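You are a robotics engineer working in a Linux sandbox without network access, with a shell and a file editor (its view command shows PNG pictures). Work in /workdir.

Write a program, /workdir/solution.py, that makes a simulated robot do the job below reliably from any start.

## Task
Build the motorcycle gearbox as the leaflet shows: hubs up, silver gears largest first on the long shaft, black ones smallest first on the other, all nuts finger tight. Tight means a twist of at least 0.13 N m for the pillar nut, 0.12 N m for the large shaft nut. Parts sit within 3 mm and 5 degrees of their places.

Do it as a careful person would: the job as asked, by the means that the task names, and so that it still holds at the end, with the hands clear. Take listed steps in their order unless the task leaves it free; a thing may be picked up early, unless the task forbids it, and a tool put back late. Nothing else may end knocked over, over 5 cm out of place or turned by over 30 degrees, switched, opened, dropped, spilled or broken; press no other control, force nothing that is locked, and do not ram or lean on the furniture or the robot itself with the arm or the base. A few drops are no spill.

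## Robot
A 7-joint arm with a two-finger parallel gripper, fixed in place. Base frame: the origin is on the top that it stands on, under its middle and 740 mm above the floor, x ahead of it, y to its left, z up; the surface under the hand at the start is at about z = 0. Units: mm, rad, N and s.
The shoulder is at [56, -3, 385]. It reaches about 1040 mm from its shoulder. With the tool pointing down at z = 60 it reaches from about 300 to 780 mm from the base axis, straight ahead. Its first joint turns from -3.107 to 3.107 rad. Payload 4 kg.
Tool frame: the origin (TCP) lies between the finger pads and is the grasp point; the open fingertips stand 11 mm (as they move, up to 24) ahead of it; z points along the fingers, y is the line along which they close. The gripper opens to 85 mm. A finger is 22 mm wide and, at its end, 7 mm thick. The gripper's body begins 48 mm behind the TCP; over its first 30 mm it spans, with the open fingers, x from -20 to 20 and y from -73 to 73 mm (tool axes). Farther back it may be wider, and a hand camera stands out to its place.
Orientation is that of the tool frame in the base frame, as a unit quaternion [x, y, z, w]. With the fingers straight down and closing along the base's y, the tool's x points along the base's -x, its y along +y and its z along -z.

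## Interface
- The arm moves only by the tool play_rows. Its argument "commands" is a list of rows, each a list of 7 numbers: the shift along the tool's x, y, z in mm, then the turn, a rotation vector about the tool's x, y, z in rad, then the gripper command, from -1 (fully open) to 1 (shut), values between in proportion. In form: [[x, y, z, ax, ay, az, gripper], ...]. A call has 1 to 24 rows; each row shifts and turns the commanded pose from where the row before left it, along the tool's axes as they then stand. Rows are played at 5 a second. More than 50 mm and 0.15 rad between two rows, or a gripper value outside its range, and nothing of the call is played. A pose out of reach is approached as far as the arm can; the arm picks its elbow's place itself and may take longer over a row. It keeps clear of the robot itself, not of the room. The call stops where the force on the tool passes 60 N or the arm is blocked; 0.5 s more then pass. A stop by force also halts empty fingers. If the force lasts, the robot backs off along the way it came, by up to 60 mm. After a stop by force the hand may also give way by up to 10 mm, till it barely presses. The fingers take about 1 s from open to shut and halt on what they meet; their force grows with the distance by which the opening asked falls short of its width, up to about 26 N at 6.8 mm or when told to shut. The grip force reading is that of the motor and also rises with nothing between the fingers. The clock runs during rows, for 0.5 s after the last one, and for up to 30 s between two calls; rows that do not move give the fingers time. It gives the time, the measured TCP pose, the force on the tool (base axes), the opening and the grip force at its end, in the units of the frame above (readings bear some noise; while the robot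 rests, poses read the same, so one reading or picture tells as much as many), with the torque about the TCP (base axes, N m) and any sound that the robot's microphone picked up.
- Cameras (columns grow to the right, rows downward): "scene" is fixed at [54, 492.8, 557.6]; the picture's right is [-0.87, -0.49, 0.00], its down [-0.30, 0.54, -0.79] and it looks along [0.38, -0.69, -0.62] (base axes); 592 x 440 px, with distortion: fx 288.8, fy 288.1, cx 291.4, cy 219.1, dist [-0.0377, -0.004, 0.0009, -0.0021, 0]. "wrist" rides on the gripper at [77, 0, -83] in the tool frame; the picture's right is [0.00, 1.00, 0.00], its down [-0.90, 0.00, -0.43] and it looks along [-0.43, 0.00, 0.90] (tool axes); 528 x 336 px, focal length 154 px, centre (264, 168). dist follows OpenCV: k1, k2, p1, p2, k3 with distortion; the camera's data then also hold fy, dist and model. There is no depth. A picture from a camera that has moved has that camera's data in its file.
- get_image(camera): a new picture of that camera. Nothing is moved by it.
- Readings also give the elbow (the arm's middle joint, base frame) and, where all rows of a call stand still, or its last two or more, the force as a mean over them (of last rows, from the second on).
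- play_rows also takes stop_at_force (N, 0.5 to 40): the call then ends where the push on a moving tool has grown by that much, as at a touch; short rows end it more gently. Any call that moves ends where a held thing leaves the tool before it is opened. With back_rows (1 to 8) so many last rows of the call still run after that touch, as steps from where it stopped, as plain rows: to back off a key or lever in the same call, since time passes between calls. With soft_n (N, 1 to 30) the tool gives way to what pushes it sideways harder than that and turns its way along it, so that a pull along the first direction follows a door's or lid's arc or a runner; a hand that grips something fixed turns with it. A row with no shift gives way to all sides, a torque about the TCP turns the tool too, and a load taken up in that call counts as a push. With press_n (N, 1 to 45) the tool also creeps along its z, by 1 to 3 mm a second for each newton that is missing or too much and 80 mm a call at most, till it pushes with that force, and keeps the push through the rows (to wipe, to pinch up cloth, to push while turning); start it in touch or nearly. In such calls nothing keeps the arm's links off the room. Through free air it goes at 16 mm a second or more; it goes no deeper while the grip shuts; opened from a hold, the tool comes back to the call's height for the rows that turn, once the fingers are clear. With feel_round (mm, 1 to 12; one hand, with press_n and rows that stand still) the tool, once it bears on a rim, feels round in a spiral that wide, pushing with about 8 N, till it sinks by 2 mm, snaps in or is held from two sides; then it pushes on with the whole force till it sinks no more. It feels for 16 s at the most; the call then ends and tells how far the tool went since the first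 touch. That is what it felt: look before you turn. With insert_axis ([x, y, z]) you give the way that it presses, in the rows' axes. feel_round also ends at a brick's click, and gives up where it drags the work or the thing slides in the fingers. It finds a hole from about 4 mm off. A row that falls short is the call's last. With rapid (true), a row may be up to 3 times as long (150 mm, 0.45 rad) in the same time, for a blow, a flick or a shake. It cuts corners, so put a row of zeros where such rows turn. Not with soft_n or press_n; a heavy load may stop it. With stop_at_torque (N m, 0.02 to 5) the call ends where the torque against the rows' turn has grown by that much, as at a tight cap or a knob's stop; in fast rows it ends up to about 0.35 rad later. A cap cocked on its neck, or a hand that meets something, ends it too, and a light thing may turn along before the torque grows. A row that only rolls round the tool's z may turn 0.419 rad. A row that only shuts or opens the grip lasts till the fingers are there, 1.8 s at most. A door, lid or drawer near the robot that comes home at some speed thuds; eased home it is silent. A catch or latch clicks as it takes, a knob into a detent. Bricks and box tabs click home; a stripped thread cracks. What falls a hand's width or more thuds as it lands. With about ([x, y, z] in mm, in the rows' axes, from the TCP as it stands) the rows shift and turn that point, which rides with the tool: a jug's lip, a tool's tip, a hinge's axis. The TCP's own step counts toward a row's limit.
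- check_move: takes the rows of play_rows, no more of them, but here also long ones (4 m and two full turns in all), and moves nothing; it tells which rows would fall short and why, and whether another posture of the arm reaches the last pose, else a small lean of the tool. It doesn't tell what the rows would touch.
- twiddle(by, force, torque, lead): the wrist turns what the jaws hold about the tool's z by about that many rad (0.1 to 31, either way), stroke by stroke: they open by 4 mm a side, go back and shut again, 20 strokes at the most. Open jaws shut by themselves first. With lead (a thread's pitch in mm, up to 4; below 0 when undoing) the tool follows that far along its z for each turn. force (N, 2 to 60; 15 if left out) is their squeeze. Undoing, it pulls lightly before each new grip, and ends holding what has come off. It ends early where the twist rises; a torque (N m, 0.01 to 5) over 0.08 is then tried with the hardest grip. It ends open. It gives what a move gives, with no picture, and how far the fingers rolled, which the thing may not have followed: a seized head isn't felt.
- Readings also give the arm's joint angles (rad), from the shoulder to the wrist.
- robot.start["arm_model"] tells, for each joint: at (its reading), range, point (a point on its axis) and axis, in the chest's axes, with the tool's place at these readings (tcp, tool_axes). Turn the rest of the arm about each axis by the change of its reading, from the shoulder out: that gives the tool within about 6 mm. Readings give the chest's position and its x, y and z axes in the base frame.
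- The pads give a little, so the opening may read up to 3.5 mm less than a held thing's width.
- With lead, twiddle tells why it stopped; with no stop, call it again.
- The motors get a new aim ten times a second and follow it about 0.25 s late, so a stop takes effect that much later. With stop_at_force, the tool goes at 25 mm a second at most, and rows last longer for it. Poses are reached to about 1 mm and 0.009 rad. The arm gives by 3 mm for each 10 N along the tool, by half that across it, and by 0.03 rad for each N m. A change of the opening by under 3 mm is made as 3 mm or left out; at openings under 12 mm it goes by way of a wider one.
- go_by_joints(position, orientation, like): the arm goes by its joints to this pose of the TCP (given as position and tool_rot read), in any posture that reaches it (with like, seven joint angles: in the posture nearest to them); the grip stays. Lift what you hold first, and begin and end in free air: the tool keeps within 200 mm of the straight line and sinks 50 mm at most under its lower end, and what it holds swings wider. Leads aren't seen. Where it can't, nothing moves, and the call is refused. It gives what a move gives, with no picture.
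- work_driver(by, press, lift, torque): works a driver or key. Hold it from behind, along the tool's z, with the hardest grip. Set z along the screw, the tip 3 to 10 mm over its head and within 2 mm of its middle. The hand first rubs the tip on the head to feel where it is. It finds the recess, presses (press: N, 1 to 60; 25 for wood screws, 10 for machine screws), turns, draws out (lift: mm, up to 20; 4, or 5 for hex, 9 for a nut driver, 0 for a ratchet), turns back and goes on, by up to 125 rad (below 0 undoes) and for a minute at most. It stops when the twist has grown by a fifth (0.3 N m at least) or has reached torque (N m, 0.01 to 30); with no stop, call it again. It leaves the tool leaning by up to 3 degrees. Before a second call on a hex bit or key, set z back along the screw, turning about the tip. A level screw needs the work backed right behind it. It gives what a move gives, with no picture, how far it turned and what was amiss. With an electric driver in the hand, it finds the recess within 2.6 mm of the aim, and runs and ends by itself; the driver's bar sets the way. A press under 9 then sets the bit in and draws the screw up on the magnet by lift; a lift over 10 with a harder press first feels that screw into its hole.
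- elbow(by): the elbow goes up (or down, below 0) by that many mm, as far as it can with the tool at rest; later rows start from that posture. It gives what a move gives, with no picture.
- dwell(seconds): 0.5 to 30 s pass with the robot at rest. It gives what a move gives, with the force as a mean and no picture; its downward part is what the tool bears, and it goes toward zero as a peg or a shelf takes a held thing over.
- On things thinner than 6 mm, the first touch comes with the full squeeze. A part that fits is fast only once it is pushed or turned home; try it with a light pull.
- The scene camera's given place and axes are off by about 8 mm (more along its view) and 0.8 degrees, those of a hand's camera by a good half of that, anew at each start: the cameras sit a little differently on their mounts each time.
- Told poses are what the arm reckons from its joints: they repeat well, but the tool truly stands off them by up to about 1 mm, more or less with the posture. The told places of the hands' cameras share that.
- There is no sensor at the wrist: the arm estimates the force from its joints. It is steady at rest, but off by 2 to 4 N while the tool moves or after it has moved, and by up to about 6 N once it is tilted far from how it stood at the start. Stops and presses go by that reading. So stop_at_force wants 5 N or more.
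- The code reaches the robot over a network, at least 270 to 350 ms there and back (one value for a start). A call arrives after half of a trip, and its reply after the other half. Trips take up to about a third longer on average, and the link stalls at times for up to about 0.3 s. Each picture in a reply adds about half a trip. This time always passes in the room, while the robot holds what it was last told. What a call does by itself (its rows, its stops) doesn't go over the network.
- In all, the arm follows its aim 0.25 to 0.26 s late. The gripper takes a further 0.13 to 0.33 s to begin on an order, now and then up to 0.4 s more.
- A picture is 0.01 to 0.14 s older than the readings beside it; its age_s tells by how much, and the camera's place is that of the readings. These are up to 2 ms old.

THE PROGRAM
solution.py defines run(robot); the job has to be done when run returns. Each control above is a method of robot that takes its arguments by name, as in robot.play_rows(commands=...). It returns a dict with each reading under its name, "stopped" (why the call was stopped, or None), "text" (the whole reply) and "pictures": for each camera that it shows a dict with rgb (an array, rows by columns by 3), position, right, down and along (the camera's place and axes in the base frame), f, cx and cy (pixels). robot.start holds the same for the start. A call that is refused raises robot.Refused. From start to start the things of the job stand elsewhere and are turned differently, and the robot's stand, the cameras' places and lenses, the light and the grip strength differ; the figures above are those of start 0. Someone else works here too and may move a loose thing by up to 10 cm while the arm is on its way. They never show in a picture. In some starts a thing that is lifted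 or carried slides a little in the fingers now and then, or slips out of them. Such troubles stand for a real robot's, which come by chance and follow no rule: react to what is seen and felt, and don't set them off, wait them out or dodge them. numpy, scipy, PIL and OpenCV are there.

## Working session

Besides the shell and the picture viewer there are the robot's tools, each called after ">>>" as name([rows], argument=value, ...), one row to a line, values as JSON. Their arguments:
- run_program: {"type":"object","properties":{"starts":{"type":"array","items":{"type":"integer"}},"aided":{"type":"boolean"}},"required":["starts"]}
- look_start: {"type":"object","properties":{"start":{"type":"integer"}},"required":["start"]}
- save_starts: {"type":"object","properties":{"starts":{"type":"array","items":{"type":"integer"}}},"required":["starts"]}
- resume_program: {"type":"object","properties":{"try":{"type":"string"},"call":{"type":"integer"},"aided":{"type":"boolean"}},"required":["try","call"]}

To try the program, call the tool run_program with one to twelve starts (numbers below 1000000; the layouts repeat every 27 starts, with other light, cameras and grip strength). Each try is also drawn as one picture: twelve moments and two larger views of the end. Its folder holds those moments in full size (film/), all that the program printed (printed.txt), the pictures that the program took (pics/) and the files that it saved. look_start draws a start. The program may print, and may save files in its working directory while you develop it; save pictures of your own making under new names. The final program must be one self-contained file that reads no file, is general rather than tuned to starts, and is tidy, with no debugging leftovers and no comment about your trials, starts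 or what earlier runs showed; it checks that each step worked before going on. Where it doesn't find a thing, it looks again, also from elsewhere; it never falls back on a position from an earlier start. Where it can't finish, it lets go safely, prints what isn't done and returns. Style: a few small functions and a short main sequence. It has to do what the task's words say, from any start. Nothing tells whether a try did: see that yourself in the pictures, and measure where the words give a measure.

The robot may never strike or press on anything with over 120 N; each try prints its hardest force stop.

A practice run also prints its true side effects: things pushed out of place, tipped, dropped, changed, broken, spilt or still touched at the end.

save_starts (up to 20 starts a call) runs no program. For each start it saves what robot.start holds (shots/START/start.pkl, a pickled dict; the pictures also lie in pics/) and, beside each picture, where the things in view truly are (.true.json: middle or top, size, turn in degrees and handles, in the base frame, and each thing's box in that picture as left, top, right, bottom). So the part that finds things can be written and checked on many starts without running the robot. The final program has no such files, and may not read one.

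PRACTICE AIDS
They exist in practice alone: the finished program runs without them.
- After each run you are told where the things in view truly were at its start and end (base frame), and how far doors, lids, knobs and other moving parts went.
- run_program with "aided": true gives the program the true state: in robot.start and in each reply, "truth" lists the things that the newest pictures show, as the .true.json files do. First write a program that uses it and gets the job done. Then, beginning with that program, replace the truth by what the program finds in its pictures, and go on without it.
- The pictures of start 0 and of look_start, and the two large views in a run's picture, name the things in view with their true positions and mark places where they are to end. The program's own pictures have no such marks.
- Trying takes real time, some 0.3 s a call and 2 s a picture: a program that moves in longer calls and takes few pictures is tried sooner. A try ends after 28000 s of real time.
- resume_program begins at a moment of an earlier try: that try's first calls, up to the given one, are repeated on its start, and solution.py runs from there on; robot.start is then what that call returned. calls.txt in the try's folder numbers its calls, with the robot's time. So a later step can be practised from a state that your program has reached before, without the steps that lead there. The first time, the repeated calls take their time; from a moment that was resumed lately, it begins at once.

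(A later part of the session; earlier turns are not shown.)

```bash
cd /workdir; ls; wc -l src/*; cat tmp/build.sh; cat tmp/dbg.py; ls runs | tail -20
```

```text
__pycache__
pics
runs
shots
solution.py
src
start0
tmp
  159 src/a_arm.py
   53 src/b_view.py
  263 src/c_parts.py
  127 src/d_space.py
  151 src/e_worker.py
  339 src/f_job.py
 1092 total
#!/bin/bash
cd /workdir; cat src/[a-f]_*.py > tmp/core.py
if [ "$1" = final ]; then cp tmp/core.py solution.py; else cat tmp/core.py tmp/dbg.py $1 > solution.py; fi
python -m py_compile solution.py && wc -l solution.py


# ======== practice wrapper
import time, pickle, traceback, functools
np.set_printoptions(precision=1, suppress=True, linewidth=220)
_L = {'f': None, 'n': 0, 'd': 0, 'pics': 0}
def _log(*a):
    if _L['f'] is None: _L['f'] = open('log.txt', 'w')
    print(' ' * _L['d'], *a, file=_L['f'], flush=True)
def _s(x):
    if isinstance(x, Step): return f'{x.kind.name}@{x.along}'
    if isinstance(x, Kind): return x.name
    if isinstance(x, Spot): return f'<{x.kind.name} {x.foot} y{np.degrees(x.yaw):.0f} s{x.scores[x.kind]:.0f} n{len(x.sightings)}>'
    if isinstance(x, Way): return f'(gap {x.gap:.1f} h{np.degrees(x.heading):.0f} l{np.degrees(x.lean):.0f} z{x.extent:.1f})'
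    if isinstance(x, (tuple, list)): return ' '.join(map(_s, x))
    if isinstance(x, np.ndarray): return str(x) if x.ndim == 1 else f'h{np.degrees(np.arctan2(x[0,1],-x[1,1])):.0f}l{np.degrees(np.arcsin(x[2,0])):.0f}'
    if isinstance(x, float): return f'{x:.2f}'
    if isinstance(x, View) or callable(x): return ''
    return str(x)
def _wrap(cls, name, result=False):
    f = getattr(cls, name)
    @functools.wraps(f)
    def g(self, *a, **k):
        if not result: _log(f'{name} {_s(a)} [call {_L["n"]} t={self.now["clock"]:.0f} pic {_L["pics"]}]')
        _L['d'] += 1
        try: r = f(self, *a, **k)
        except Trouble as e:
            if not hasattr(e, 'told'): e.told = 1; _log('TROUBLE', e)
            raise
        finally: _L['d'] -= 1
        if result: _log(f'{name} -> {_s(r)}')
        if name == 'fit': _log('DONE', _s(a), [(t['centre'], t.get('tilt')) for t in self.now.get('truth', []) if t['name'].endswith(a[0].kind.name)])
        if name == 'prepare': _log('PARTS', self.middle, np.degrees(self.yaw), self.mount, _s(self.parts()))
        return r
    setattr(cls, name, g)
for _n in 'prepare fit take put_on regrip check_fall turn_over screw withdraw set_down look_at travel'.split():
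    if hasattr(Fitter, _n): _wrap(Fitter, _n)
for _n in 'find plan plan_shift way_to_screw stroke lower press_home'.split(): _wrap(Fitter, _n, True)
class _Robot:
    def __init__(s, r): s.r, s.start, s.Refused = r, r.start, r.Refused
    def __getattr__(s, name):
        def call(**k):
            try: o = getattr(s.r, name)(**k)
            except s.r.Refused as e: _log('refused', name, str(e)[:100]); raise
            _L['n'] += 1
            if name == 'get_image': _L['pics'] += 1; s.pics.append(o['pictures']['wrist']); return o
            std = ('clock', 'position', 'tool_rot', 'force', 'moment', 'gripper_width', 'grip_force', 'joint angles', 'elbow', 'joints allow', 'chest', 'stops so', 'mean force', 'truth')
            extra = ' '.join(l for l in o['text'].split('\n') if not l.startswith(std))[:230]
            opts = {a: b for a, b in k.items() if a in ('stop_at_force', 'stop_at_torque', 'feel_round')}
            if name != 'go_by_joints' or o['stopped'] or extra or np.linalg.norm(o['force']) > 10:
                _log(f'. {_L["n"]} {len(k.get("commands", []))}r {opts or ""} p={np.array(o["position"])} F={np.array(o["force"])} Mz={o["moment"][2]} w={o["gripper_width"]} q3={o["joint angles"][2]:.1f} {extra}' + (f' q={o["joint angles"]}' if name == 'go_by_joints' else ''))
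            return o
        return call
_run = run
def run(robot):
    r = _Robot(robot); r.pics = []
    try: _run(r)
    except Exception: _log('CRASH', traceback.format_exc()); print('CRASH', traceback.format_exc()[-400:])
    finally:
        pickle.dump(r.pics, open('pics.pkl', 'wb')); _log('END cpu', time.process_time())
022_start156
022_start157
022_start159
023_start151
024_start164
024_start167
024_start170
024_start171
025_start189
025_start191
025_start192
025_start194
025_start197
025_start198
025_start200
025_start203
025_start204
025_start206
025_start208
025_start209
```

```bash
cd /workdir; cat src/a_arm.py src/b_view.py
```

```text
from collections import namedtuple
from contextlib import suppress
from itertools import product

import cv2
import numpy as np
from scipy import ndimage
from scipy.optimize import least_squares, linear_sum_assignment
from scipy.spatial.transform import Rotation

UP = np.array([0., 0., 1.])


class Trouble(Exception):
    """A setback that is worth another try."""


class Stuck(Exception):
    """The job can't go on."""


# ---------------------------------------------------------------- the arm

SHOULDER = np.array([60., 0., 385.])
UPPER_ARM, FOREARM, HAND = 420.8, 314.4, 309.6
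SPAN = (248., 728.)         # usable distances from shoulder to wrist
JOINT_LIMITS = np.array([3., 2., 1., 2.6, 2.8, 1.95, 2.9])
TIP = 24.                   # nearly shut fingertips stand this far ahead of the TCP
CAMERA = np.array([77., 0., -83.])


def turn(axes, *angles):
    """Rotation matrices from intrinsic Euler angles, which may be arrays."""
    angles = np.stack(np.broadcast_arrays(*angles), -1)
    matrices = Rotation.from_euler(axes, angles.reshape(-1, len(axes))).as_matrix()
    return matrices.reshape(angles.shape[:-1] + (3, 3))


def level(heading):
    return np.stack([np.cos(heading), np.sin(heading), np.zeros_like(heading)], -1)


def tool_axes(heading, lean):
    """The tool pointing down with its camera toward `heading`, and leaning that way by `lean`."""
    return turn('ZXY', heading, np.pi, lean)


def apart(a, b):
    """Distance on the level."""
    return np.linalg.norm(a[..., :2] - b[..., :2], axis=-1)


def azimuth(point):
    return np.arctan2(point[..., 1] - SHOULDER[1], point[..., 0] - SHOULDER[0])


def between(a, b):
    """The angle between two headings."""
    return abs((a - b + np.pi) % (2 * np.pi) - np.pi)


def posture(p, R):
    """Elbow-up joint angles for tool poses, and the reach to spare (mm, below 0: none)."""
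    wrist = p - HAND * R[..., 2] - SHOULDER
    span = np.linalg.norm(wrist, axis=-1)
    bend = np.arccos((np.clip(span, *SPAN) ** 2 - UPPER_ARM ** 2 - FOREARM ** 2) / (2 * UPPER_ARM * FOREARM))
    swing = azimuth(wrist + SHOULDER)
    pitch = np.arccos(wrist[..., 2] / span) - np.arctan2(FOREARM * np.sin(bend), UPPER_ARM + FOREARM * np.cos(bend))
    M = turn('ZY', swing, pitch + bend).swapaxes(-1, -2) @ R * [-1, -1, 1]
    side = np.where(M[..., 0, 2] < 0, -1, 1)
    q5 = -np.arctan2(side * M[..., 1, 2], side * M[..., 0, 2])
    q6 = side * np.arccos(np.clip(M[..., 2, 2], -1, 1))
    q7 = -np.arctan2(side * M[..., 2, 1], -side * M[..., 2, 0])
    spare = np.min([span - SPAN[0], SPAN[1] - span, 100 * (1.95 - abs(q6)), 100 * (2.9 - abs(q7))], 0)
    return np.stack([swing, pitch, 0 * swing, bend, q5, q6, q7], -1), spare


def pose_at(q):
    """Tool position, tool axes and elbow for joint angles."""
    upper = turn('ZYZ', q[..., 0], q[..., 1], -q[..., 2])
    fore = upper @ turn('YZ', q[..., 3], -q[..., 4])
    R = fore @ turn('YZ', q[..., 5], np.pi - q[..., 6])
    elbow = SHOULDER + UPPER_ARM * upper[..., 2]
    return elbow + FOREARM * fore[..., 2] + HAND * R[..., 2], R, elbow


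class Arm:
    """The robot's controls in the base frame. Keeps the commanded pose (p, R), which rows start from."""

    def __init__(self, robot):
        self.robot, self.now, self.opening = robot, robot.start, 85.
        self.p, self.R = self.measured()

    def measured(self):
        return np.array(self.now['position']), Rotation.from_quat(self.now['tool_rot']).as_matrix()

    def joints(self):
        return np.array(self.now['joint angles'])

    def width(self):
        return self.now['gripper_width']

    def arrived(self, p, R):
        """Note where a call meant to end; False if it ended elsewhere."""
        at, axes = self.measured()
        miss = np.inf if self.now['stopped'] else max(np.linalg.norm(at - p), 30 * np.linalg.norm(axes - R))
        self.p, self.R = (p, R) if miss < 3 else (at, axes)
        return miss < 6

    def play(self, rows, **options):
        self.now = self.robot.play_rows(commands=[[*map(float, row), 1 - self.opening / 42.5] for row in rows], **options)

    def follow(self, poses, **options):
        """Move through the poses in rows; False if the arm fell short."""
        rows, ends, p, R = [], [], self.p, self.R
        for goal, axes in poses:
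            spin = Rotation.from_matrix(R.T @ axes).as_rotvec()
            count = int(max(np.linalg.norm(goal - p) / 45, np.linalg.norm(spin) / .145)) + 1
            for end in np.linspace(p, goal, count + 1)[1:]:
                rows.append([*R.T @ (end - p), *spin / count])
                p, R = end, R @ Rotation.from_rotvec(spin / count).as_matrix()
                ends.append((p, R))
        for first in range(0, len(rows), 24):
            self.play(rows[first:first + 24], **options)
            if not self.arrived(*ends[first:first + 24][-1]):
                return False
        return True

    def line(self, goal, **options):
        return self.follow([(goal, self.R)], **options)

    def twist(self, centre, angle, **options):
        """Turn about the upright through `centre`; the angle really made."""
        p, R = self.p, self.R
        turns = turn('Z', np.linspace(0, angle, int(abs(angle) / .14) + 2)[1:])
        self.follow([(centre + Z @ (p - centre), Z @ R) for Z in turns], **options)
        return angle / 2 + Rotation.from_matrix(self.R @ (turn('Z', angle / 2) @ R).T).as_rotvec()[2]

    def feel(self, reach, force):
        """Press down lightly and feel round for the hole."""
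        self.play(np.zeros((2, 6)), press_n=force, feel_round=reach, insert_axis=(-self.R[2]).tolist())
        self.p, self.R = self.measured()

    def jaws(self, opening):
        self.opening = min(float(opening), 85.)
        self.follow([(self.p, self.R)])

    def swing(self, q):
        """Go to these joint angles; by rows where the robot refuses to go by its joints."""
        p, R, _ = pose_at(q)
        try:
            self.now = self.robot.go_by_joints(position=p.tolist(), like=q.tolist(),
                                               orientation=Rotation.from_matrix(R).as_quat().tolist())
            return self.arrived(p, R)
        except self.robot.Refused:
            p, R, _ = pose_at(np.linspace(self.joints(), q, 400))
            turns = Rotation.from_matrix(R[:-1].swapaxes(1, 2) @ R[1:]).magnitude()
            rows = np.maximum(np.linalg.norm(np.diff(p, axis=0), axis=1) / 40, turns / .12).cumsum()
            return self.follow((p[i], R[i]) for i in np.r_[np.searchsorted(rows, np.arange(1, rows[-1])), -1])

# ---------------------------------------------------------------- pictures

class View:
    """A picture of the hand camera, sorted into bench and things.
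    `mount` corrects the camera's place by a shift (mm) and a turn (mrad) in its own axes."""

    def __init__(self, picture, mount):
        self.f = picture['f']
        self.K = np.array([[self.f, 0, picture['cx'] - .5], [0, self.f, picture['cy'] - .5], [0, 0, 1]])
        axes = np.array([picture['right'], picture['down'], picture['along']]).T
        self.origin = picture['position'] + axes @ mount[:3]
        self.axes = axes @ Rotation.from_rotvec(mount[3:] / 1000).as_matrix()
        self.rgb = picture['rgb'].astype('f4')
        log = np.log(cv2.GaussianBlur(self.rgb, (0, 0), .7) + 4)
        tint = log[..., 1:2] - log[..., ::2]
        green = np.median(tint[(tint > .05).all(-1)], 0)
        for _ in range(3):
            green = np.median(tint[np.linalg.norm(tint - green, axis=-1) < .1], 0)
        self.tint, self.light = tint - green, np.log(self.rgb.mean(-1) + 4)
        self.bench = np.linalg.norm(self.tint, axis=-1) < .11
        for _ in range(2):
            weight = self.bench.astype('f4') + 1e-4
            self.tone = self.light - cv2.GaussianBlur(self.light * weight, (0, 0), 12) / cv2.GaussianBlur(weight, (0, 0), 12)
            self.bench &= self.tone > -.5
        self.red = (self.tint[..., 0] < -.45) & (self.tint[..., 1] < 0)
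        self.blue = (self.tint[..., 0] > .1) & (self.tint[..., 1] < -.3)
        self.wood = ndimage.binary_opening((self.tint[..., 0] < -.42) & (self.tint[..., 1] > .12), np.ones((7, 7)))
        rows, columns = np.indices(self.bench.shape)
        self.fingers = (rows > 178) & (abs(columns - self.K[0, 2]) < rows - 125)

    def project(self, points):
        pixels = (points - self.origin) @ self.axes @ self.K.T
        return pixels[..., :2] / pixels[..., 2:]

    def sample(self, image, points):
        pixels = self.project(points)
        return ndimage.map_coordinates(image, [pixels[..., 1], pixels[..., 0]], order=int(image.dtype != bool))

    def ground(self, pixels, z=0.):
        """Where the rays through these pixels meet the level z."""
        rays = (pixels - self.K[:2, 2]) / self.K.diagonal()[:2] @ self.axes[:, :2].T + self.axes[:, 2]
        return self.origin + rays * (z - self.origin[2]) / np.minimum(rays[..., 2:], -1e-3)

    def flatten(self, image, z, corner, cell, shape):
        """The image as it falls on the level z; rows run along x, columns along y."""
        grid = np.c_[[0, cell, 0], [cell, 0, 0], np.r_[corner, z] - self.origin]
        return cv2.warpPerspective(image, self.K @ self.axes.T @ grid, shape[::-1],
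                                   flags=cv2.INTER_LINEAR | cv2.WARP_INVERSE_MAP)

    def within(self, reach):
        """The pixels that meet the bench's level this near to the camera."""
        return np.linalg.norm(self.ground(np.dstack(np.indices(self.bench.shape)[::-1])) - self.origin, axis=-1) < reach
```

```bash
cd /workdir; cat src/c_parts.py src/d_space.py
```

```text
# ---------------------------------------------------------------- the parts

def circle(count):
    return level(np.linspace(0, 2 * np.pi, count, endpoint=False))


def stack(*discs):
    return [(0, 0, z, radius) for z, radius in discs]


class Kind:
    """A part. Its shape is the hull of level discs (x, y, z, radius); it is gripped across `width`,
    with the fingertips no lower than `floor` and `beyond` its middle."""

    def __init__(self, name, discs, colour, width, floor, teeth=0, beyond=0):
        self.name, self.discs, self.colour = name, np.array(discs, float), colour
        self.width, self.floor, self.teeth, self.beyond = width, floor, teeth, beyond
        self.radius = np.max(np.hypot(*self.discs[:, :2].T) + self.discs[:, 3])
        self.height = self.discs[:, 2].max()
        points = self.discs[:, None, :3] + self.discs[:, None, 3:] * np.vstack([COMPASS, COMPASS[::2] / 2])
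        self.points = points.reshape(-1, 3)[np.unique(points.reshape(-1, 3) // 4, axis=0, return_index=True)[1]]

    def balls(self, foot, yaw):
        return np.c_[foot + self.points @ turn('Z', yaw).T, np.full(len(self.points), .5)]

    def upturned(self):
        """The same part lying on its hub, to be gripped by the rim."""
        discs = self.discs * [1, 1, -1, 1] + [0, 0, self.height, 0]
        return Kind(self.name, discs.clip(0, [0, 0, self.height, 99]), self.colour, 2 * self.radius, 2.5, beyond=6)


def gear(name, teeth, colour, shadow):
    hub = min(13, teeth - 3)
    return Kind(name, stack((-shadow, teeth + 1), (10, teeth + 1), (18, hub)), colour, 2 * hub, 10.8, teeth)


COMPASS = circle(24)
# Colours: brightness, green over red, green over blue, all set against the bench; then the edge's blur (px).
SILVER, STEEL, BLACK = (.68, -.2, -.14, -.1), (.15, -.21, -.14, .1), (-.58, -.19, -.12, -.45)
BRASS, RED, BLUE, POLISHED = (.38, -.34, .25, 1.2), (.47, -.48, -.09, .3), (.3, .22, -.62, .5), (.9, -.19, -.14, -.6)
SILVER_GEARS = [gear(f'{size} silver gear', teeth, SILVER, -1)
                for size, teeth in (('largest', 30), ('large', 26), ('small', 22), ('smallest', 18))]
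BLACK_GEARS = [gear(f'{size} black gear', teeth, BLACK, teeth / 8)
               for size, teeth in (('smallest', 12), ('small', 16), ('large', 20), ('largest', 24))]
SPROCKET = Kind('front sprocket', stack((0, 29.5), (4.5, 29.5), (16, 13)), STEEL, 26, 9, 14)
BEARING = Kind('shaft bearing', stack((3.5, 16), (9, 16)), RED, 32, 2)
PILLAR_NUT = Kind('pillar nut', stack((-2, 10), (11, 9)), BRASS, 17, 3)
SHAFT_NUT = Kind('large shaft nut', stack((-2.5, 13), (11, 12)), BLACK, 22, 3)
BRIDGE = Kind('bearing bridge', [(x, 0, z, np.interp(abs(x), [21, 70], [22.5, 14])) for x in range(-70, 71, 7) for z in (0, 12)],
              BLUE, 45, 2.5)
SLEEVE = Kind('pillar sleeve', stack(*((z, 9.5) for z in np.linspace(0, 76, 9))), POLISHED, 19, 52)
LYING = Kind('pillar sleeve', [(x, 9.5 * y, 9.5 + 9.5 * z, 0) for x in np.linspace(-38, 38, 9) for y, z, _ in circle(12)],
             POLISHED, 19, 2, beyond=-12)
ENDWAYS = Kind('pillar sleeve', LYING.discs, POLISHED, 76, 7)     # a lying sleeve, gripped by its ends
ROUND = [*SILVER_GEARS, *BLACK_GEARS, SPROCKET, BEARING, PILLAR_NUT, SHAFT_NUT]


def fit_outline(view, pixels, kind):
    """Lay a kind's shape over a patch of pixels: its foot, its yaw, and how far size and shape are off (px)."""
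    support = (view.ground(cv2.convexHull(pixels)[:, 0]) @ COMPASS.T).max(0)
    foot, yaw = 2 * support @ COMPASS / len(COMPASS), np.angle(support @ (COMPASS @ [1, 1j, 0]) ** 2) / 2
    scale = view.origin[2] / (view.origin[2] - kind.discs[:, 2:3])
    for _ in range(4):
        arms = kind.discs[:, :2] @ level(yaw + np.array([0, np.pi / 2]))
        reach = (view.origin + (foot + arms - view.origin) * scale) @ COMPASS.T + kind.discs[:, 3:] * scale
        outer, misses = reach.argmax(0), support - reach.max(0)
        slopes = scale[outer] * np.c_[COMPASS[:, :2], np.cross(arms[outer], COMPASS)[:, 2], np.ones(len(COMPASS))]
        step = np.linalg.lstsq(slopes, misses, rcond=None)[0]
        foot, yaw = foot + [*step[:2], 0], yaw + step[2]
    pixel = np.linalg.norm(foot - view.origin) / view.f
    return foot, yaw, step[3] / pixel, np.std(misses - slopes @ step) / pixel


def toothing(view, foot, kind):
    """How plainly the rim shows just this kind's number of teeth."""
    rim = foot + 7 * UP + np.array([(kind.radius - inset) * circle(128) for inset in (0, 1, 2)])
    power = abs(np.fft.rfft(view.sample(view.light, rim).mean(0))) ** 2
    return np.clip(np.sqrt(power[kind.teeth] / (np.delete(power, kind.teeth)[8:33].mean() + 1e-6)) - 2, 0, 4)


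def patches(view, mask):
    """The pixels (column, row) of each patch of the mask that is wholly in view."""
    inside = ndimage.binary_erosion(view.within(750))
    labels, _ = ndimage.label(mask, np.ones((3, 3)))
    for label, box in enumerate(ndimage.find_objects(labels), 1):
        pixels = np.argwhere(labels[box] == label) + [box[0].start, box[1].start]
        if len(pixels) > 15 and inside[tuple(pixels.T)].all():
            yield pixels[:, ::-1].astype('i4')


def guess_patch(view, pixels, kinds, slack):
    """What a patch could be, by colour, size, shape and teeth: {kind: (score, foot, yaw)}."""
    tone, tint = view.tone[pixels[:, 1], pixels[:, 0]], view.tint[pixels[:, 1], pixels[:, 0]]
    colour = np.array([np.percentile(tone, 85), max(np.percentile(tint[:, 0], 10), -.5), np.median(tint[:, 1])])
    guesses = {}
    for kind in kinds:
        score = 14 - np.sum(((colour - kind.colour[:3]) / [.27, .08, .08] / slack) ** 2)
        if score > 0:
            foot, yaw, size, shape = fit_outline(view, pixels, kind)
            score -= (((size - kind.colour[3]) / .55) ** 2 + (shape / .5) ** 2) / slack ** 2
        if score > 0:
            guesses[kind] = score + (2 * toothing(view, foot, kind) if kind.teeth else 0), foot, yaw
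    return guesses


def outlined_parts(view):
    plain = ~view.bench & ~ndimage.binary_dilation(ndimage.binary_opening(view.blue) | view.wood, iterations=2)
    bright = ndimage.binary_opening(plain & (view.tone > .1) & (view.tint[..., 0] > -.33) & (view.tint[..., 1] < 0))
    return [guess_patch(view, pixels, kinds, slack)
            for mask, kinds, slack in ((plain, ROUND, 1), (view.blue, [BRIDGE], 2), (bright, [LYING], 2))
            for pixels in patches(view, mask)]


def standing_sleeves(view):
    """A standing sleeve mirrors the bench: all that shows is the ring of its top, round a dark bore."""
    cell = max(view.origin[2] - SLEEVE.height, 150) / 280
    corner = view.origin[:2] - 250 * cell
    clear = ndimage.binary_erosion(view.within(600) & ~view.fingers, iterations=6).astype('u1')
    light, clear = (view.flatten(image, SLEEVE.height, corner, cell, (501, 501)) for image in (view.light, clear))
    light, bore = (cv2.GaussianBlur(light, (0, 0), blur / cell) for blur in (.8, 1.7))
    ring, outside = (np.array([cv2.warpAffine(light, np.c_[np.eye(2), way[:2] * radius / cell], light.shape)
                               for way in circle(12)]) for radius in (7.7, 12.5))
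    rim = (ring - outside).mean(0)
    match = np.minimum(np.sort(ring, 0)[1] - bore, 3 * rim) * clear
    window = np.argwhere(np.ones((2 * int(3 / cell) + 1,) * 2)) - int(3 / cell)
    for peak in np.argwhere((match > .3) & (match == ndimage.maximum_filter(match, int(20 / cell)))):
        near = np.clip(peak + window, 0, 500)
        weights = np.maximum(rim[tuple(near.T)] - .8 * rim[tuple(near.T)].max(), 0)
        foot = np.r_[corner + cell * weights @ near / weights.sum(), 0]
        green = view.sample(view.bench, foot + SLEEVE.height * UP + 16 * COMPASS).mean()
        yield {SLEEVE: (min(15 * match[tuple(peak)], 12) * np.clip(2 * green - .4, .1, 1), foot, 0.)}


Sighting = namedtuple('Sighting', 'origin axes guesses')


class Spot:
    """A place on the bench where something has been seen, and what it may be."""

    def __init__(self, family):
        self.family, self.scores, self.sightings = family, {}, []
        self.kind = self.foot = self.yaw = None
        self.failed_grips = 0

    def add(self, view, guesses):
        trust = .1 if SLEEVE in guesses and not self.sightings else 1
        self.sightings.append(Sighting(view.origin, view.axes, guesses))
        for kind, (score, foot, _) in guesses.items():
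            nearness = 300 / max(np.linalg.norm(foot - view.origin), 200)
            self.scores[kind] = self.scores.get(kind, 0) + trust * score * nearness ** 2
        self.settle(max(self.scores, key=self.scores.get))

    def settle(self, kind):
        """Take it for this kind, and place it by the latest sighting from close above, else by the best."""
        origins, feet, yaws = map(np.array, zip(*((origin, *guesses[kind][1:])
                                                  for origin, _, guesses in self.sightings[::-1] if kind in guesses)))
        best = (np.maximum(origins[:, 2], 290) + 3 * np.maximum(apart(feet, origins) - .7 * origins[:, 2], 0)).argmin()
        if kind is SLEEVE:  # it may stand on something flat
            rays = feet + kind.height * UP - origins
            tries = [feet + rays * rise / rays[:, 2:] for rise in (0, 6, 12)]
            feet = min(tries, key=lambda hits: abs(hits - np.median(hits, 0)).mean() + hits[0, 2] / 50)
        self.kind, self.foot, self.yaw = kind, feet[best], yaws[best]

    def score(self):
        return self.scores[self.kind]

    def balls(self):
        return self.kind.balls(self.foot, self.yaw)

    def seen_in(self, view):
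        return self.sightings[-1].origin is view.origin

    def doubt(self, factor):
        self.scores = {kind: factor * score for kind, score in self.scores.items()}

    def check(self, view):
        """Doubt the spot if a picture that should show it doesn't; False if it shows bare bench there."""
        probes = self.foot + self.kind.height * UP + np.vstack([r * circle(8) for r in np.linspace(3, .8 * self.kind.radius, 4)])
        ray = probes.mean(0) - view.origin
        if self.seen_in(view) or ray @ view.axes[:, 2] < 50 or np.linalg.norm(ray) > 600:
            return True
        if view.sample(~view.fingers, probes).all() and ray[2] < -.8 * max(np.linalg.norm(ray), 120):
            self.doubt(1 - .3 * min(300 / np.linalg.norm(ray), 1) ** 2)
        return not view.sample(view.bench, probes).all()


def track(spots, view):
    """The spots, brought up to date with a picture."""
    for guesses in filter(None, (*outlined_parts(view), *standing_sleeves(view))):
        kind = max(guesses, key=lambda kind: guesses[kind][0])
        family, foot = ROUND if kind in ROUND else kind, guesses[kind][1]
        same = [spot for spot in spots if spot.family is family and apart(spot.foot, foot) < 15]
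        behind = view.ground(view.project(foot + kind.height * UP), 14)
        rival = max((spot.score() for spot in spots if spot.family is ROUND and apart(spot.foot, behind) < 12), default=0)
        if kind in (SLEEVE, LYING) and rival > max([8, *map(Spot.score, same)]):
            continue
        if kind is not LYING or not view.sample(view.fingers, foot[None]):
            spots = spots + [Spot(family)] * (not same)
            (same or spots)[-1].add(view, guesses)
    return [spot for spot in spots if spot.check(view)]


def identify(spots, wanted):
    """Share the spots out among the wanted kinds; None where no spot fits."""
    forms = [[LYING if kind is SLEEVE and spot.family is LYING else kind for spot in spots] for kind in wanted]
    scores = np.array([[spot.scores.get(form, 0) for form, spot in zip(row, spots)] + [3.5] * len(wanted) for row in forms])
    found = [None] * len(wanted)
    for row, column in zip(*linear_sum_assignment(np.log(scores + 1), maximize=True)) if wanted else ():
        if column < len(spots):
            found[row] = spots[column]
            found[row].settle(forms[row][column])
    return found


def mount_error(spots):
    """The further correction of the hand camera's mount that makes all sightings of each part agree best."""
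    sightings = [(index, origin, axes, (guesses[spot.kind][1] + 6 * UP - origin) @ axes) for index, spot in enumerate(spots)
                 for origin, axes, guesses in spot.sightings if spot.kind in guesses and spot.kind in ROUND]
    if not sightings:
        raise Trouble('no parts are in sight')
    part, origins, axes, rays = map(np.array, zip(*sightings))
    weights = 1 / (.3 + (np.linalg.norm(rays, axis=1, keepdims=True) / 400) ** 2)
    share = np.equal.outer(part, part) * weights.T ** 2

    def misses(error):
        starts = origins + axes @ error[:3]
        ways = np.einsum('nij,nj->ni', axes, Rotation.from_rotvec(error[3:] / 1000).apply(rays))
        hits = (starts + ways * (6 - starts[:, 2:]) / ways[:, 2:])[:, :2]
        return np.r_[(weights * (hits - share @ hits / share.sum(1, keepdims=True))).ravel(), error / 10]
    return least_squares(misses, np.zeros(6), loss='soft_l1', f_scale=.7).x


def locate_base(views, rough):
    """The middle of the red plate and the heading from there to the long shaft; None if it isn't there."""
    corner, red, bench = rough[:2] - 200, 1e-6, 1e-6
    for view in views:
        weight = (300 / np.linalg.norm(view.origin - rough)) ** 4 * view.within(650)
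        reds, greens = ([view.flatten((mask * weight).astype('f4'), z, corner, 1, (400, 400)) for z in (0, 6)]
                        for mask in (view.red, view.bench))
        red, bench = red + np.minimum(*reds), bench + np.maximum(*greens)
    labels, count = ndimage.label(ndimage.binary_opening(bench < red + .02, iterations=3))
    if not count:
        return None
    plate = labels == 1 + np.argmax(ndimage.sum(red, labels, np.arange(count) + 1))
    middle, sides, angle = cv2.minAreaRect(np.argwhere(plate).astype('i4'))

    def read(image, pose, offsets):
        places = pose[0] + 1j * pose[1] + offsets * np.exp(1j * pose[2])
        return ndimage.map_coordinates(image, [places.real, places.imag], order=1)

    edges = np.r_[np.linspace(-110, 110, 45) + 55j, 117 + 1j * np.linspace(-50, 50, 21)]
    outward = np.where(edges.real < 117, 1j, 1)
    edges, outward = np.r_[edges, -edges], np.r_[outward, -outward]
    share = ndimage.gaussian_filter(bench / (red + bench), 1.5)
    fit = least_squares(lambda pose: read(share, pose, edges + pose[3] * outward) - .5,
                        [*middle, np.radians(angle + 90 * (sides[1] > sides[0])), 1],
                        x_scale=[1, 1, .01, 1], loss='soft_l1', f_scale=.1)
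    if np.median(abs(fit.fun)) > .2 or abs(fit.x[3]) > 3 or read(red, fit.x, edges - 4 * outward).mean() < .05:
        return None
    flanks = (np.arange(25, 55) + np.array([[44j], [-44j]])).ravel()  # the casting is wider by the long shaft
    return np.r_[corner + fit.x[:2], 0], fit.x[2] + np.pi * (read(red, fit.x, flanks).sum() > read(red, fit.x, -flanks).sum())

# ---------------------------------------------------------------- keeping clear

def tip_ahead(opening):
    return np.interp(opening, [26, 45, 62, 85], [TIP, 21.8, 18.3, 11])


def hand_boxes(shut, wide):
    """The hand, with the jaws anywhere between two openings, as rounded boxes (low, high, radius; mirrored in y)."""
    tip, inner, outer = tip_ahead(shut), shut / 2, wide / 2
    return [((-11, inner, tip - 38), (11, outer + 7, tip), 0),
            ((-16, inner + 2, -80), (16, min(outer + 29, 71), tip - 40), 3),
            ((-18, -40, -80), (18, 40, -50), 2),
            ((-14, -14, -325), (14, 14, -105), 32),
            ((-57, -20, -120), (-33, 20, -80), 4),
            ((66, -15, -115), (100, 15, -80), 6),
            ((35, -46, -162), (80, 46, -140), 6)]


def clearance(balls, boxes, p, R, elbow):
    """For each pose, the least gap from the hand and forearm to the bench and the balls (x, y, z, radius)."""
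    spread = np.linalg.norm(p - p.mean(0), axis=1).max()
    balls = balls[np.linalg.norm(balls[:, :3] - p.mean(0), axis=1) < spread + 500]
    gaps = []
    for p, R, elbow in zip(p, R, elbow):
        local = (balls[:, :3] - p) @ R
        wrist, fore = np.array([0, 0, -HAND]), (elbow - p) @ R + [0, 0, HAND]
        along = np.clip((local - wrist) @ fore / FOREARM ** 2, 0, 1)
        beside = np.linalg.norm(local - wrist - along[:, None] * fore, axis=1) - balls[:, 3] - 55
        gap = np.min(beside[balls[:, 2] < 300], initial=99)
        local[:, 1] = abs(local[:, 1])
        near = (abs(local[:, 0]) < 170) & (local[:, 1] < 130) & (local[:, 2] < 130)
        local, radii = local[near], balls[near, 3]
        for index, (low, high, radius) in enumerate(boxes):
            outside = np.maximum(low - local, local - high)
            distance = np.linalg.norm(np.maximum(outside, 0), axis=1) + np.minimum(outside.max(1), 0)
            gap = np.min(distance - radii - radius, initial=gap)
            if index:
                gap = min(gap, p[2] + np.minimum(R[2] * low, R[2] * high).sum() - radius)
        gaps.append(gap)
    return np.array(gaps)


def column(x, y, low, top, radius):
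    """An upright post as a row of balls."""
    return [(x, y, z, radius) for z in np.linspace(low, top - .7 * radius, int(1.5 * (top - low) / radius))]


def slab(low, high, top, radius):
    """A level plate between two corners as a layer of balls."""
    xs, ys = (np.linspace(a + radius, b - radius, int((b - a) / (radius + 3))) for a, b in zip(low, high))
    return [(x, y, top - radius, radius) for x in xs for y in ys]


STAND = np.array(column(-55, 165, 100, 1000, 35) + column(60, 0, 100, 440, 55) + slab((-87, -130), (122, 215), 100, 10)
                 + [(x, y, 30, 30) for x, y, _ in 95 * COMPASS])


class Space:
    """The room over the bench: a cell counts as solid until the bench has been seen through it."""
    CELL, CORNER, SHAPE = 8., np.array([-700., -1000.]), (226, 251)
    LEVELS = np.arange(4., 280., CELL)

    def __init__(self):
        self.solid = np.ones((len(self.LEVELS), *self.SHAPE), bool)
        self.places = self.CORNER + self.CELL * np.dstack(np.indices(self.SHAPE))
        self.green, self.red, self.inland = np.zeros((3, *self.SHAPE))
        self.seen_from = np.full(self.SHAPE, np.inf)
        self.walls = np.zeros((0, 3))

    def carve(self, view):
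        def flat(mask, z=0.):
            return view.flatten(mask.astype('u1'), z, self.CORNER, self.CELL, self.SHAPE) > 0
        seen, away = flat(view.within(800) & ~view.fingers), apart(self.places, view.origin)
        self.green += seen * np.where(flat(view.bench), 1, -1) / (away + 100)
        self.red += flat(view.red & view.within(650))
        self.seen_from[seen] = np.minimum(self.seen_from, away)[seen]
        through = ndimage.binary_erosion(view.bench & view.within(900), np.ones((5, 5)))
        for solid, z in zip(self.solid, self.LEVELS[self.LEVELS < view.origin[2] - 30]):
            solid &= ~flat(through, z)
        self.outline(np.argwhere(ndimage.binary_opening(self.green > 0, iterations=4)))

    def outline(self, cells):
        """How far each place lies inside the bench's outline; a wall may stand at each edge far from the robot."""
        if len(cells):
            hull = cv2.convexHull(cells.astype('i4'))[:, 0]
            inside = cv2.fillConvexPoly(np.zeros(self.SHAPE, 'u1'), hull[:, ::-1].copy(), 1)
            self.inland = self.CELL * ndimage.distance_transform_edt(inside)
            outward = (np.roll(hull, -1, 0) - hull)[:, ::-1] * [1, -1]
            outward = outward / np.linalg.norm(outward, axis=1, keepdims=True)
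            reach = np.sum(outward * (self.CORNER + self.CELL * hull - SHOULDER[:2]), 1)
            self.walls = np.c_[outward, reach][reach > 430]

    def wall_gaps(self, p, R):
        points = np.array([p, p + R @ CAMERA, p - HAND * R[..., 2]])[..., :2] - SHOULDER[:2]
        return np.min(np.min(self.walls[:, 2] - points @ self.walls[:, :2].T, -1, initial=999) - [[55], [35], [55]], 0)

    def under(self, balls):
        """The places under and just round these balls."""
        mask = np.zeros(self.SHAPE, 'u1')
        for row, place, size in np.unique(np.round(np.c_[balls[:, :2] - self.CORNER, balls[:, 3] + 15] / self.CELL), axis=0):
            cv2.circle(mask, (int(place), int(row)), int(size), 1, -1)
        return mask > 0

    def clutter(self, known):
        """The surface of whatever else stands on the bench, overhanging by 45 degrees at most, as balls."""
        solid = self.solid & ~self.under(known)
        solid[0] &= self.inland > 40
        solid &= self.inland > 0
        for below, layer in zip(solid, solid[1:]):
            layer &= ndimage.maximum_filter(below, 3)
        height, row, place = np.nonzero(solid & ~ndimage.binary_erosion(solid))
        return np.c_[self.places[row, place], self.LEVELS[height], np.full(len(height), 3.)]

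    def next_look(self, near, height, allowed):
        """The middle of a stretch of bench not yet seen well from this height, or None."""
        away = apart(self.places, SHOULDER)
        unseen = (self.inland > 60) & (self.seen_from > height / 2) & (away > 130) & (away < 1000)
        allowed = allowed & (self.inland > 120) & (away > 260) & (away < 900) & (abs(azimuth(self.places)) < 2.1)
        gain = ndimage.gaussian_filter(unseen * 1., height / 38) * allowed
        return self.best(gain / (400 + apart(self.places, near))) if gain.max() > .12 else None

    def reddest(self):
        return self.best(ndimage.gaussian_filter(np.minimum(self.red, 8) * (self.red > 2) * (self.inland > 60), 10))

    def best(self, worth):
        return np.r_[self.places.reshape(-1, 2)[worth.argmax()], 0]
```

```bash
cd /workdir; cat src/e_worker.py
```

```text
# ---------------------------------------------------------------- looking and getting about

class Scout(Arm):
    """The arm with its hand camera and what it has found out about the bench."""

    def __init__(self, robot, wanted):
        super().__init__(robot)
        self.wanted = wanted        # the kinds still to be fitted, the next one first
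        self.fixed = STAND          # balls of all that stays where it is
        self.load = []              # the box round what the hand holds
        self.pictures, self.mount = [], np.zeros(6)
        self.space, self.spots = Space(), []

    def parts(self):
        return identify(self.spots, self.wanted)

    def candidates(self):
        """The spots taken for the next kind."""
        return [spot for kind, spot in zip(self.wanted, self.parts()) if spot and kind is self.wanted[0]]

    def obstacles(self, but=None):
        parts = [spot for spot in self.parts() if spot]
        clutter = self.space.clutter(np.vstack([self.fixed, *(spot.balls() for spot in parts)]))
        return np.vstack([self.fixed, clutter, *(spot.balls() for spot in parts if spot is not but)])

    def gaps(self, balls, boxes, p, R):
        """For each pose, the least of what the arm has to spare in reach and in room (mm)."""
        p, R = np.array(p), np.broadcast_to(R, (len(p), 3, 3))
        q, spare = posture(p, R)
        gaps = np.minimum(self.space.wall_gaps(p, R), np.where(spare < 0, spare - 50, spare + 2))
        able = spare >= 0
        if able.any():
            gaps[able] = np.minimum(gaps[able], clearance(balls, boxes, *pose_at(q[able])))
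        return gaps

    def routes(self, p, R):
        """Ways to a pose as lists of joint angles: straight, then higher and nearer to the robot."""
        start, goal = self.joints(), posture(p, R)[0]
        yield [start, goal]
        for reach, rise in product((1000, 560, 430), (0, 40, 90, 150, 220)):
            height, vias = min(max(self.p[2], p[2]) + rise, 380), []
            for end, axes in (self.p, self.R), (p, R):
                via = SHOULDER + (end - SHOULDER) * min(1, reach / apart(end, SHOULDER))
                via[2] = max(end[2], height)
                if np.linalg.norm(via - end) > 20:
                    vias.append(np.clip(posture(via, axes)[0], -JOINT_LIMITS, JOINT_LIMITS))
            yield [start, *vias, goal]

    def travel(self, p, R):
        """Go to a pose by the first route that is clear, else by the clearest. The route is cut into
        nearly straight stretches, so that the robot takes no way of its own."""
        balls, boxes, rated = self.obstacles(), hand_boxes(0, self.opening) + self.load, []
        for stops in self.routes(p, R):
            path = pose_at(np.vstack([np.linspace(a, b, 16) for a, b in zip(stops, stops[1:])]))
            gaps = np.minimum(clearance(balls, boxes, *path), self.space.wall_gaps(*path[:2]))
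            lack = np.maximum(min(25, gaps[0] - 4, gaps[-1] - 4) - gaps, 0)
            rated.append((np.sum(lack ** 2), len(rated), stops))
            if not lack.any():
                break
        stops = min(rated)[2]
        for a, b in zip(stops, stops[1:]):
            way = pose_at(np.linspace(a, b, 9))[0]
            bow = np.linalg.norm((way - np.linspace(way[0], way[-1], 9)) * [1, 1, 4], axis=1).max()
            if not all(self.swing(q) for q in np.linspace(a, b, int(np.sqrt(bow / 100)) + 2)[1:]):
                raise Trouble('a move was cut short')

    def take_in(self, picture):
        view = View(picture, self.mount)
        self.space.carve(view)
        self.spots = track(self.spots, view)
        return view

    def look(self):
        self.pictures.append(self.robot.get_image(camera='wrist')['pictures']['wrist'])
        return self.take_in(self.pictures[-1])

    def look_at(self, target, nearest, swivel=0.):
        """Take a picture from as straight above and as near as can be; None if there is no such pose."""
        swivels, lean, distance = (values.ravel() for values in np.meshgrid(
            np.radians(np.arange(-150, 181, 30)), np.radians([-30, -20, -10, 0, 15, 30, 45, 60]),
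            nearest + np.array([0, 40, 90, 150, 230])))
        R = tool_axes(azimuth(target) + swivel + swivels, lean)
        aside = np.clip(lean, -.14, .26)
        p = target - np.einsum('nij,nj->ni', R, CAMERA + distance[:, None] * turn('Y', -aside)[..., 2])
        q, spare = posture(p, R)
        awkward = 2 * abs(q[:, 4]) + 20 * np.maximum(q[:, 0] - 1.4, 0) + 20 * np.maximum(-q[:, 1], 0)
        cost = 10 * abs(lean) + 30 * abs(lean - aside) + 3 * abs(swivels) + distance / 20 + awkward
        balls, boxes = self.obstacles(), hand_boxes(0, self.opening)
        for i in np.argsort(cost):
            if spare[i] > 0 and self.gaps(balls, boxes, p[i:i + 1], R[i])[0] > 15:
                self.travel(p[i], R[i])
                return self.look()
        return None

    def sweep(self, height, swivel=0., enough=lambda: False):
        """Look over the bench, beginning near the hand."""
        allowed = True
        self.space.seen_from[:] = np.inf
        while not enough() and (place := self.space.next_look(self.p, height, allowed)) is not None:
            allowed = allowed & (apart(self.space.places, place) > 100)
            self.look_at(place, height, swivel)

    def calibrate(self):
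        """Correct the camera's mount, and go through all pictures again."""
        self.mount = self.mount + mount_error(filter(None, self.parts()))
        self.space, self.spots = Space(), []
        for picture in self.pictures:
            self.take_in(picture)

    def confirm(self, spot, swivel, aside=0):
        """Take a close look at a spot, from above or from somewhat aside; whether it shows."""
        aim = spot.foot + aside * level(azimuth(spot.foot) + swivel)
        view = self.look_at(aim, 170 + spot.kind.radius + spot.kind.height, swivel)
        if not (view and spot.seen_in(view)):
            spot.doubt(.5)
        return view and spot.seen_in(view)

    def study(self):
        """Map the bench and the parts; the middle of the gearbox's base and its heading."""
        self.look()
        self.sweep(420)
        rough = self.space.reddest()
        for offset, swivel, distance in ((-100j, -1.6, 330), (0, -1.6, 280), (70, 0, 300), (-70, 0, 330),
                                         (0, 1.6, 280), (100j, 1.6, 330)):
            self.look_at(rough + abs(offset) * level(azimuth(rough) + np.angle(offset)), distance, swivel)
        self.calibrate()
        base = locate_base((View(picture, self.mount) for picture in self.pictures), rough)
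        if not base:
            raise Trouble('the base is not in sight')
        return base

    def take_stock(self):
        """Look for missing parts and check the doubtful ones, so that none is in the way unawares."""
        for swivel in 0, 1.2, -1.2:
            self.sweep(320, swivel, lambda: all(self.parts()))
            for spot in filter(None, self.parts()):
                if spot.score() < 15:
                    self.confirm(spot, swivel)

    def find(self):
        """The spot of the next part, fresh from a close look."""
        for swivel, aside in (0, 0), (0, 70), (1.2, 70), (-1.2, 70), (.6, 0), (-.6, -70):
            self.sweep(320, swivel, self.candidates)
            spot = max(self.candidates(), key=lambda spot: (spot.kind.height, spot.score()), default=None)
            if not spot:
                break
            if self.confirm(spot, swivel, aside) and spot in self.candidates():
                return spot
        raise Trouble(f'the {self.wanted[0].name} is not in sight')
```

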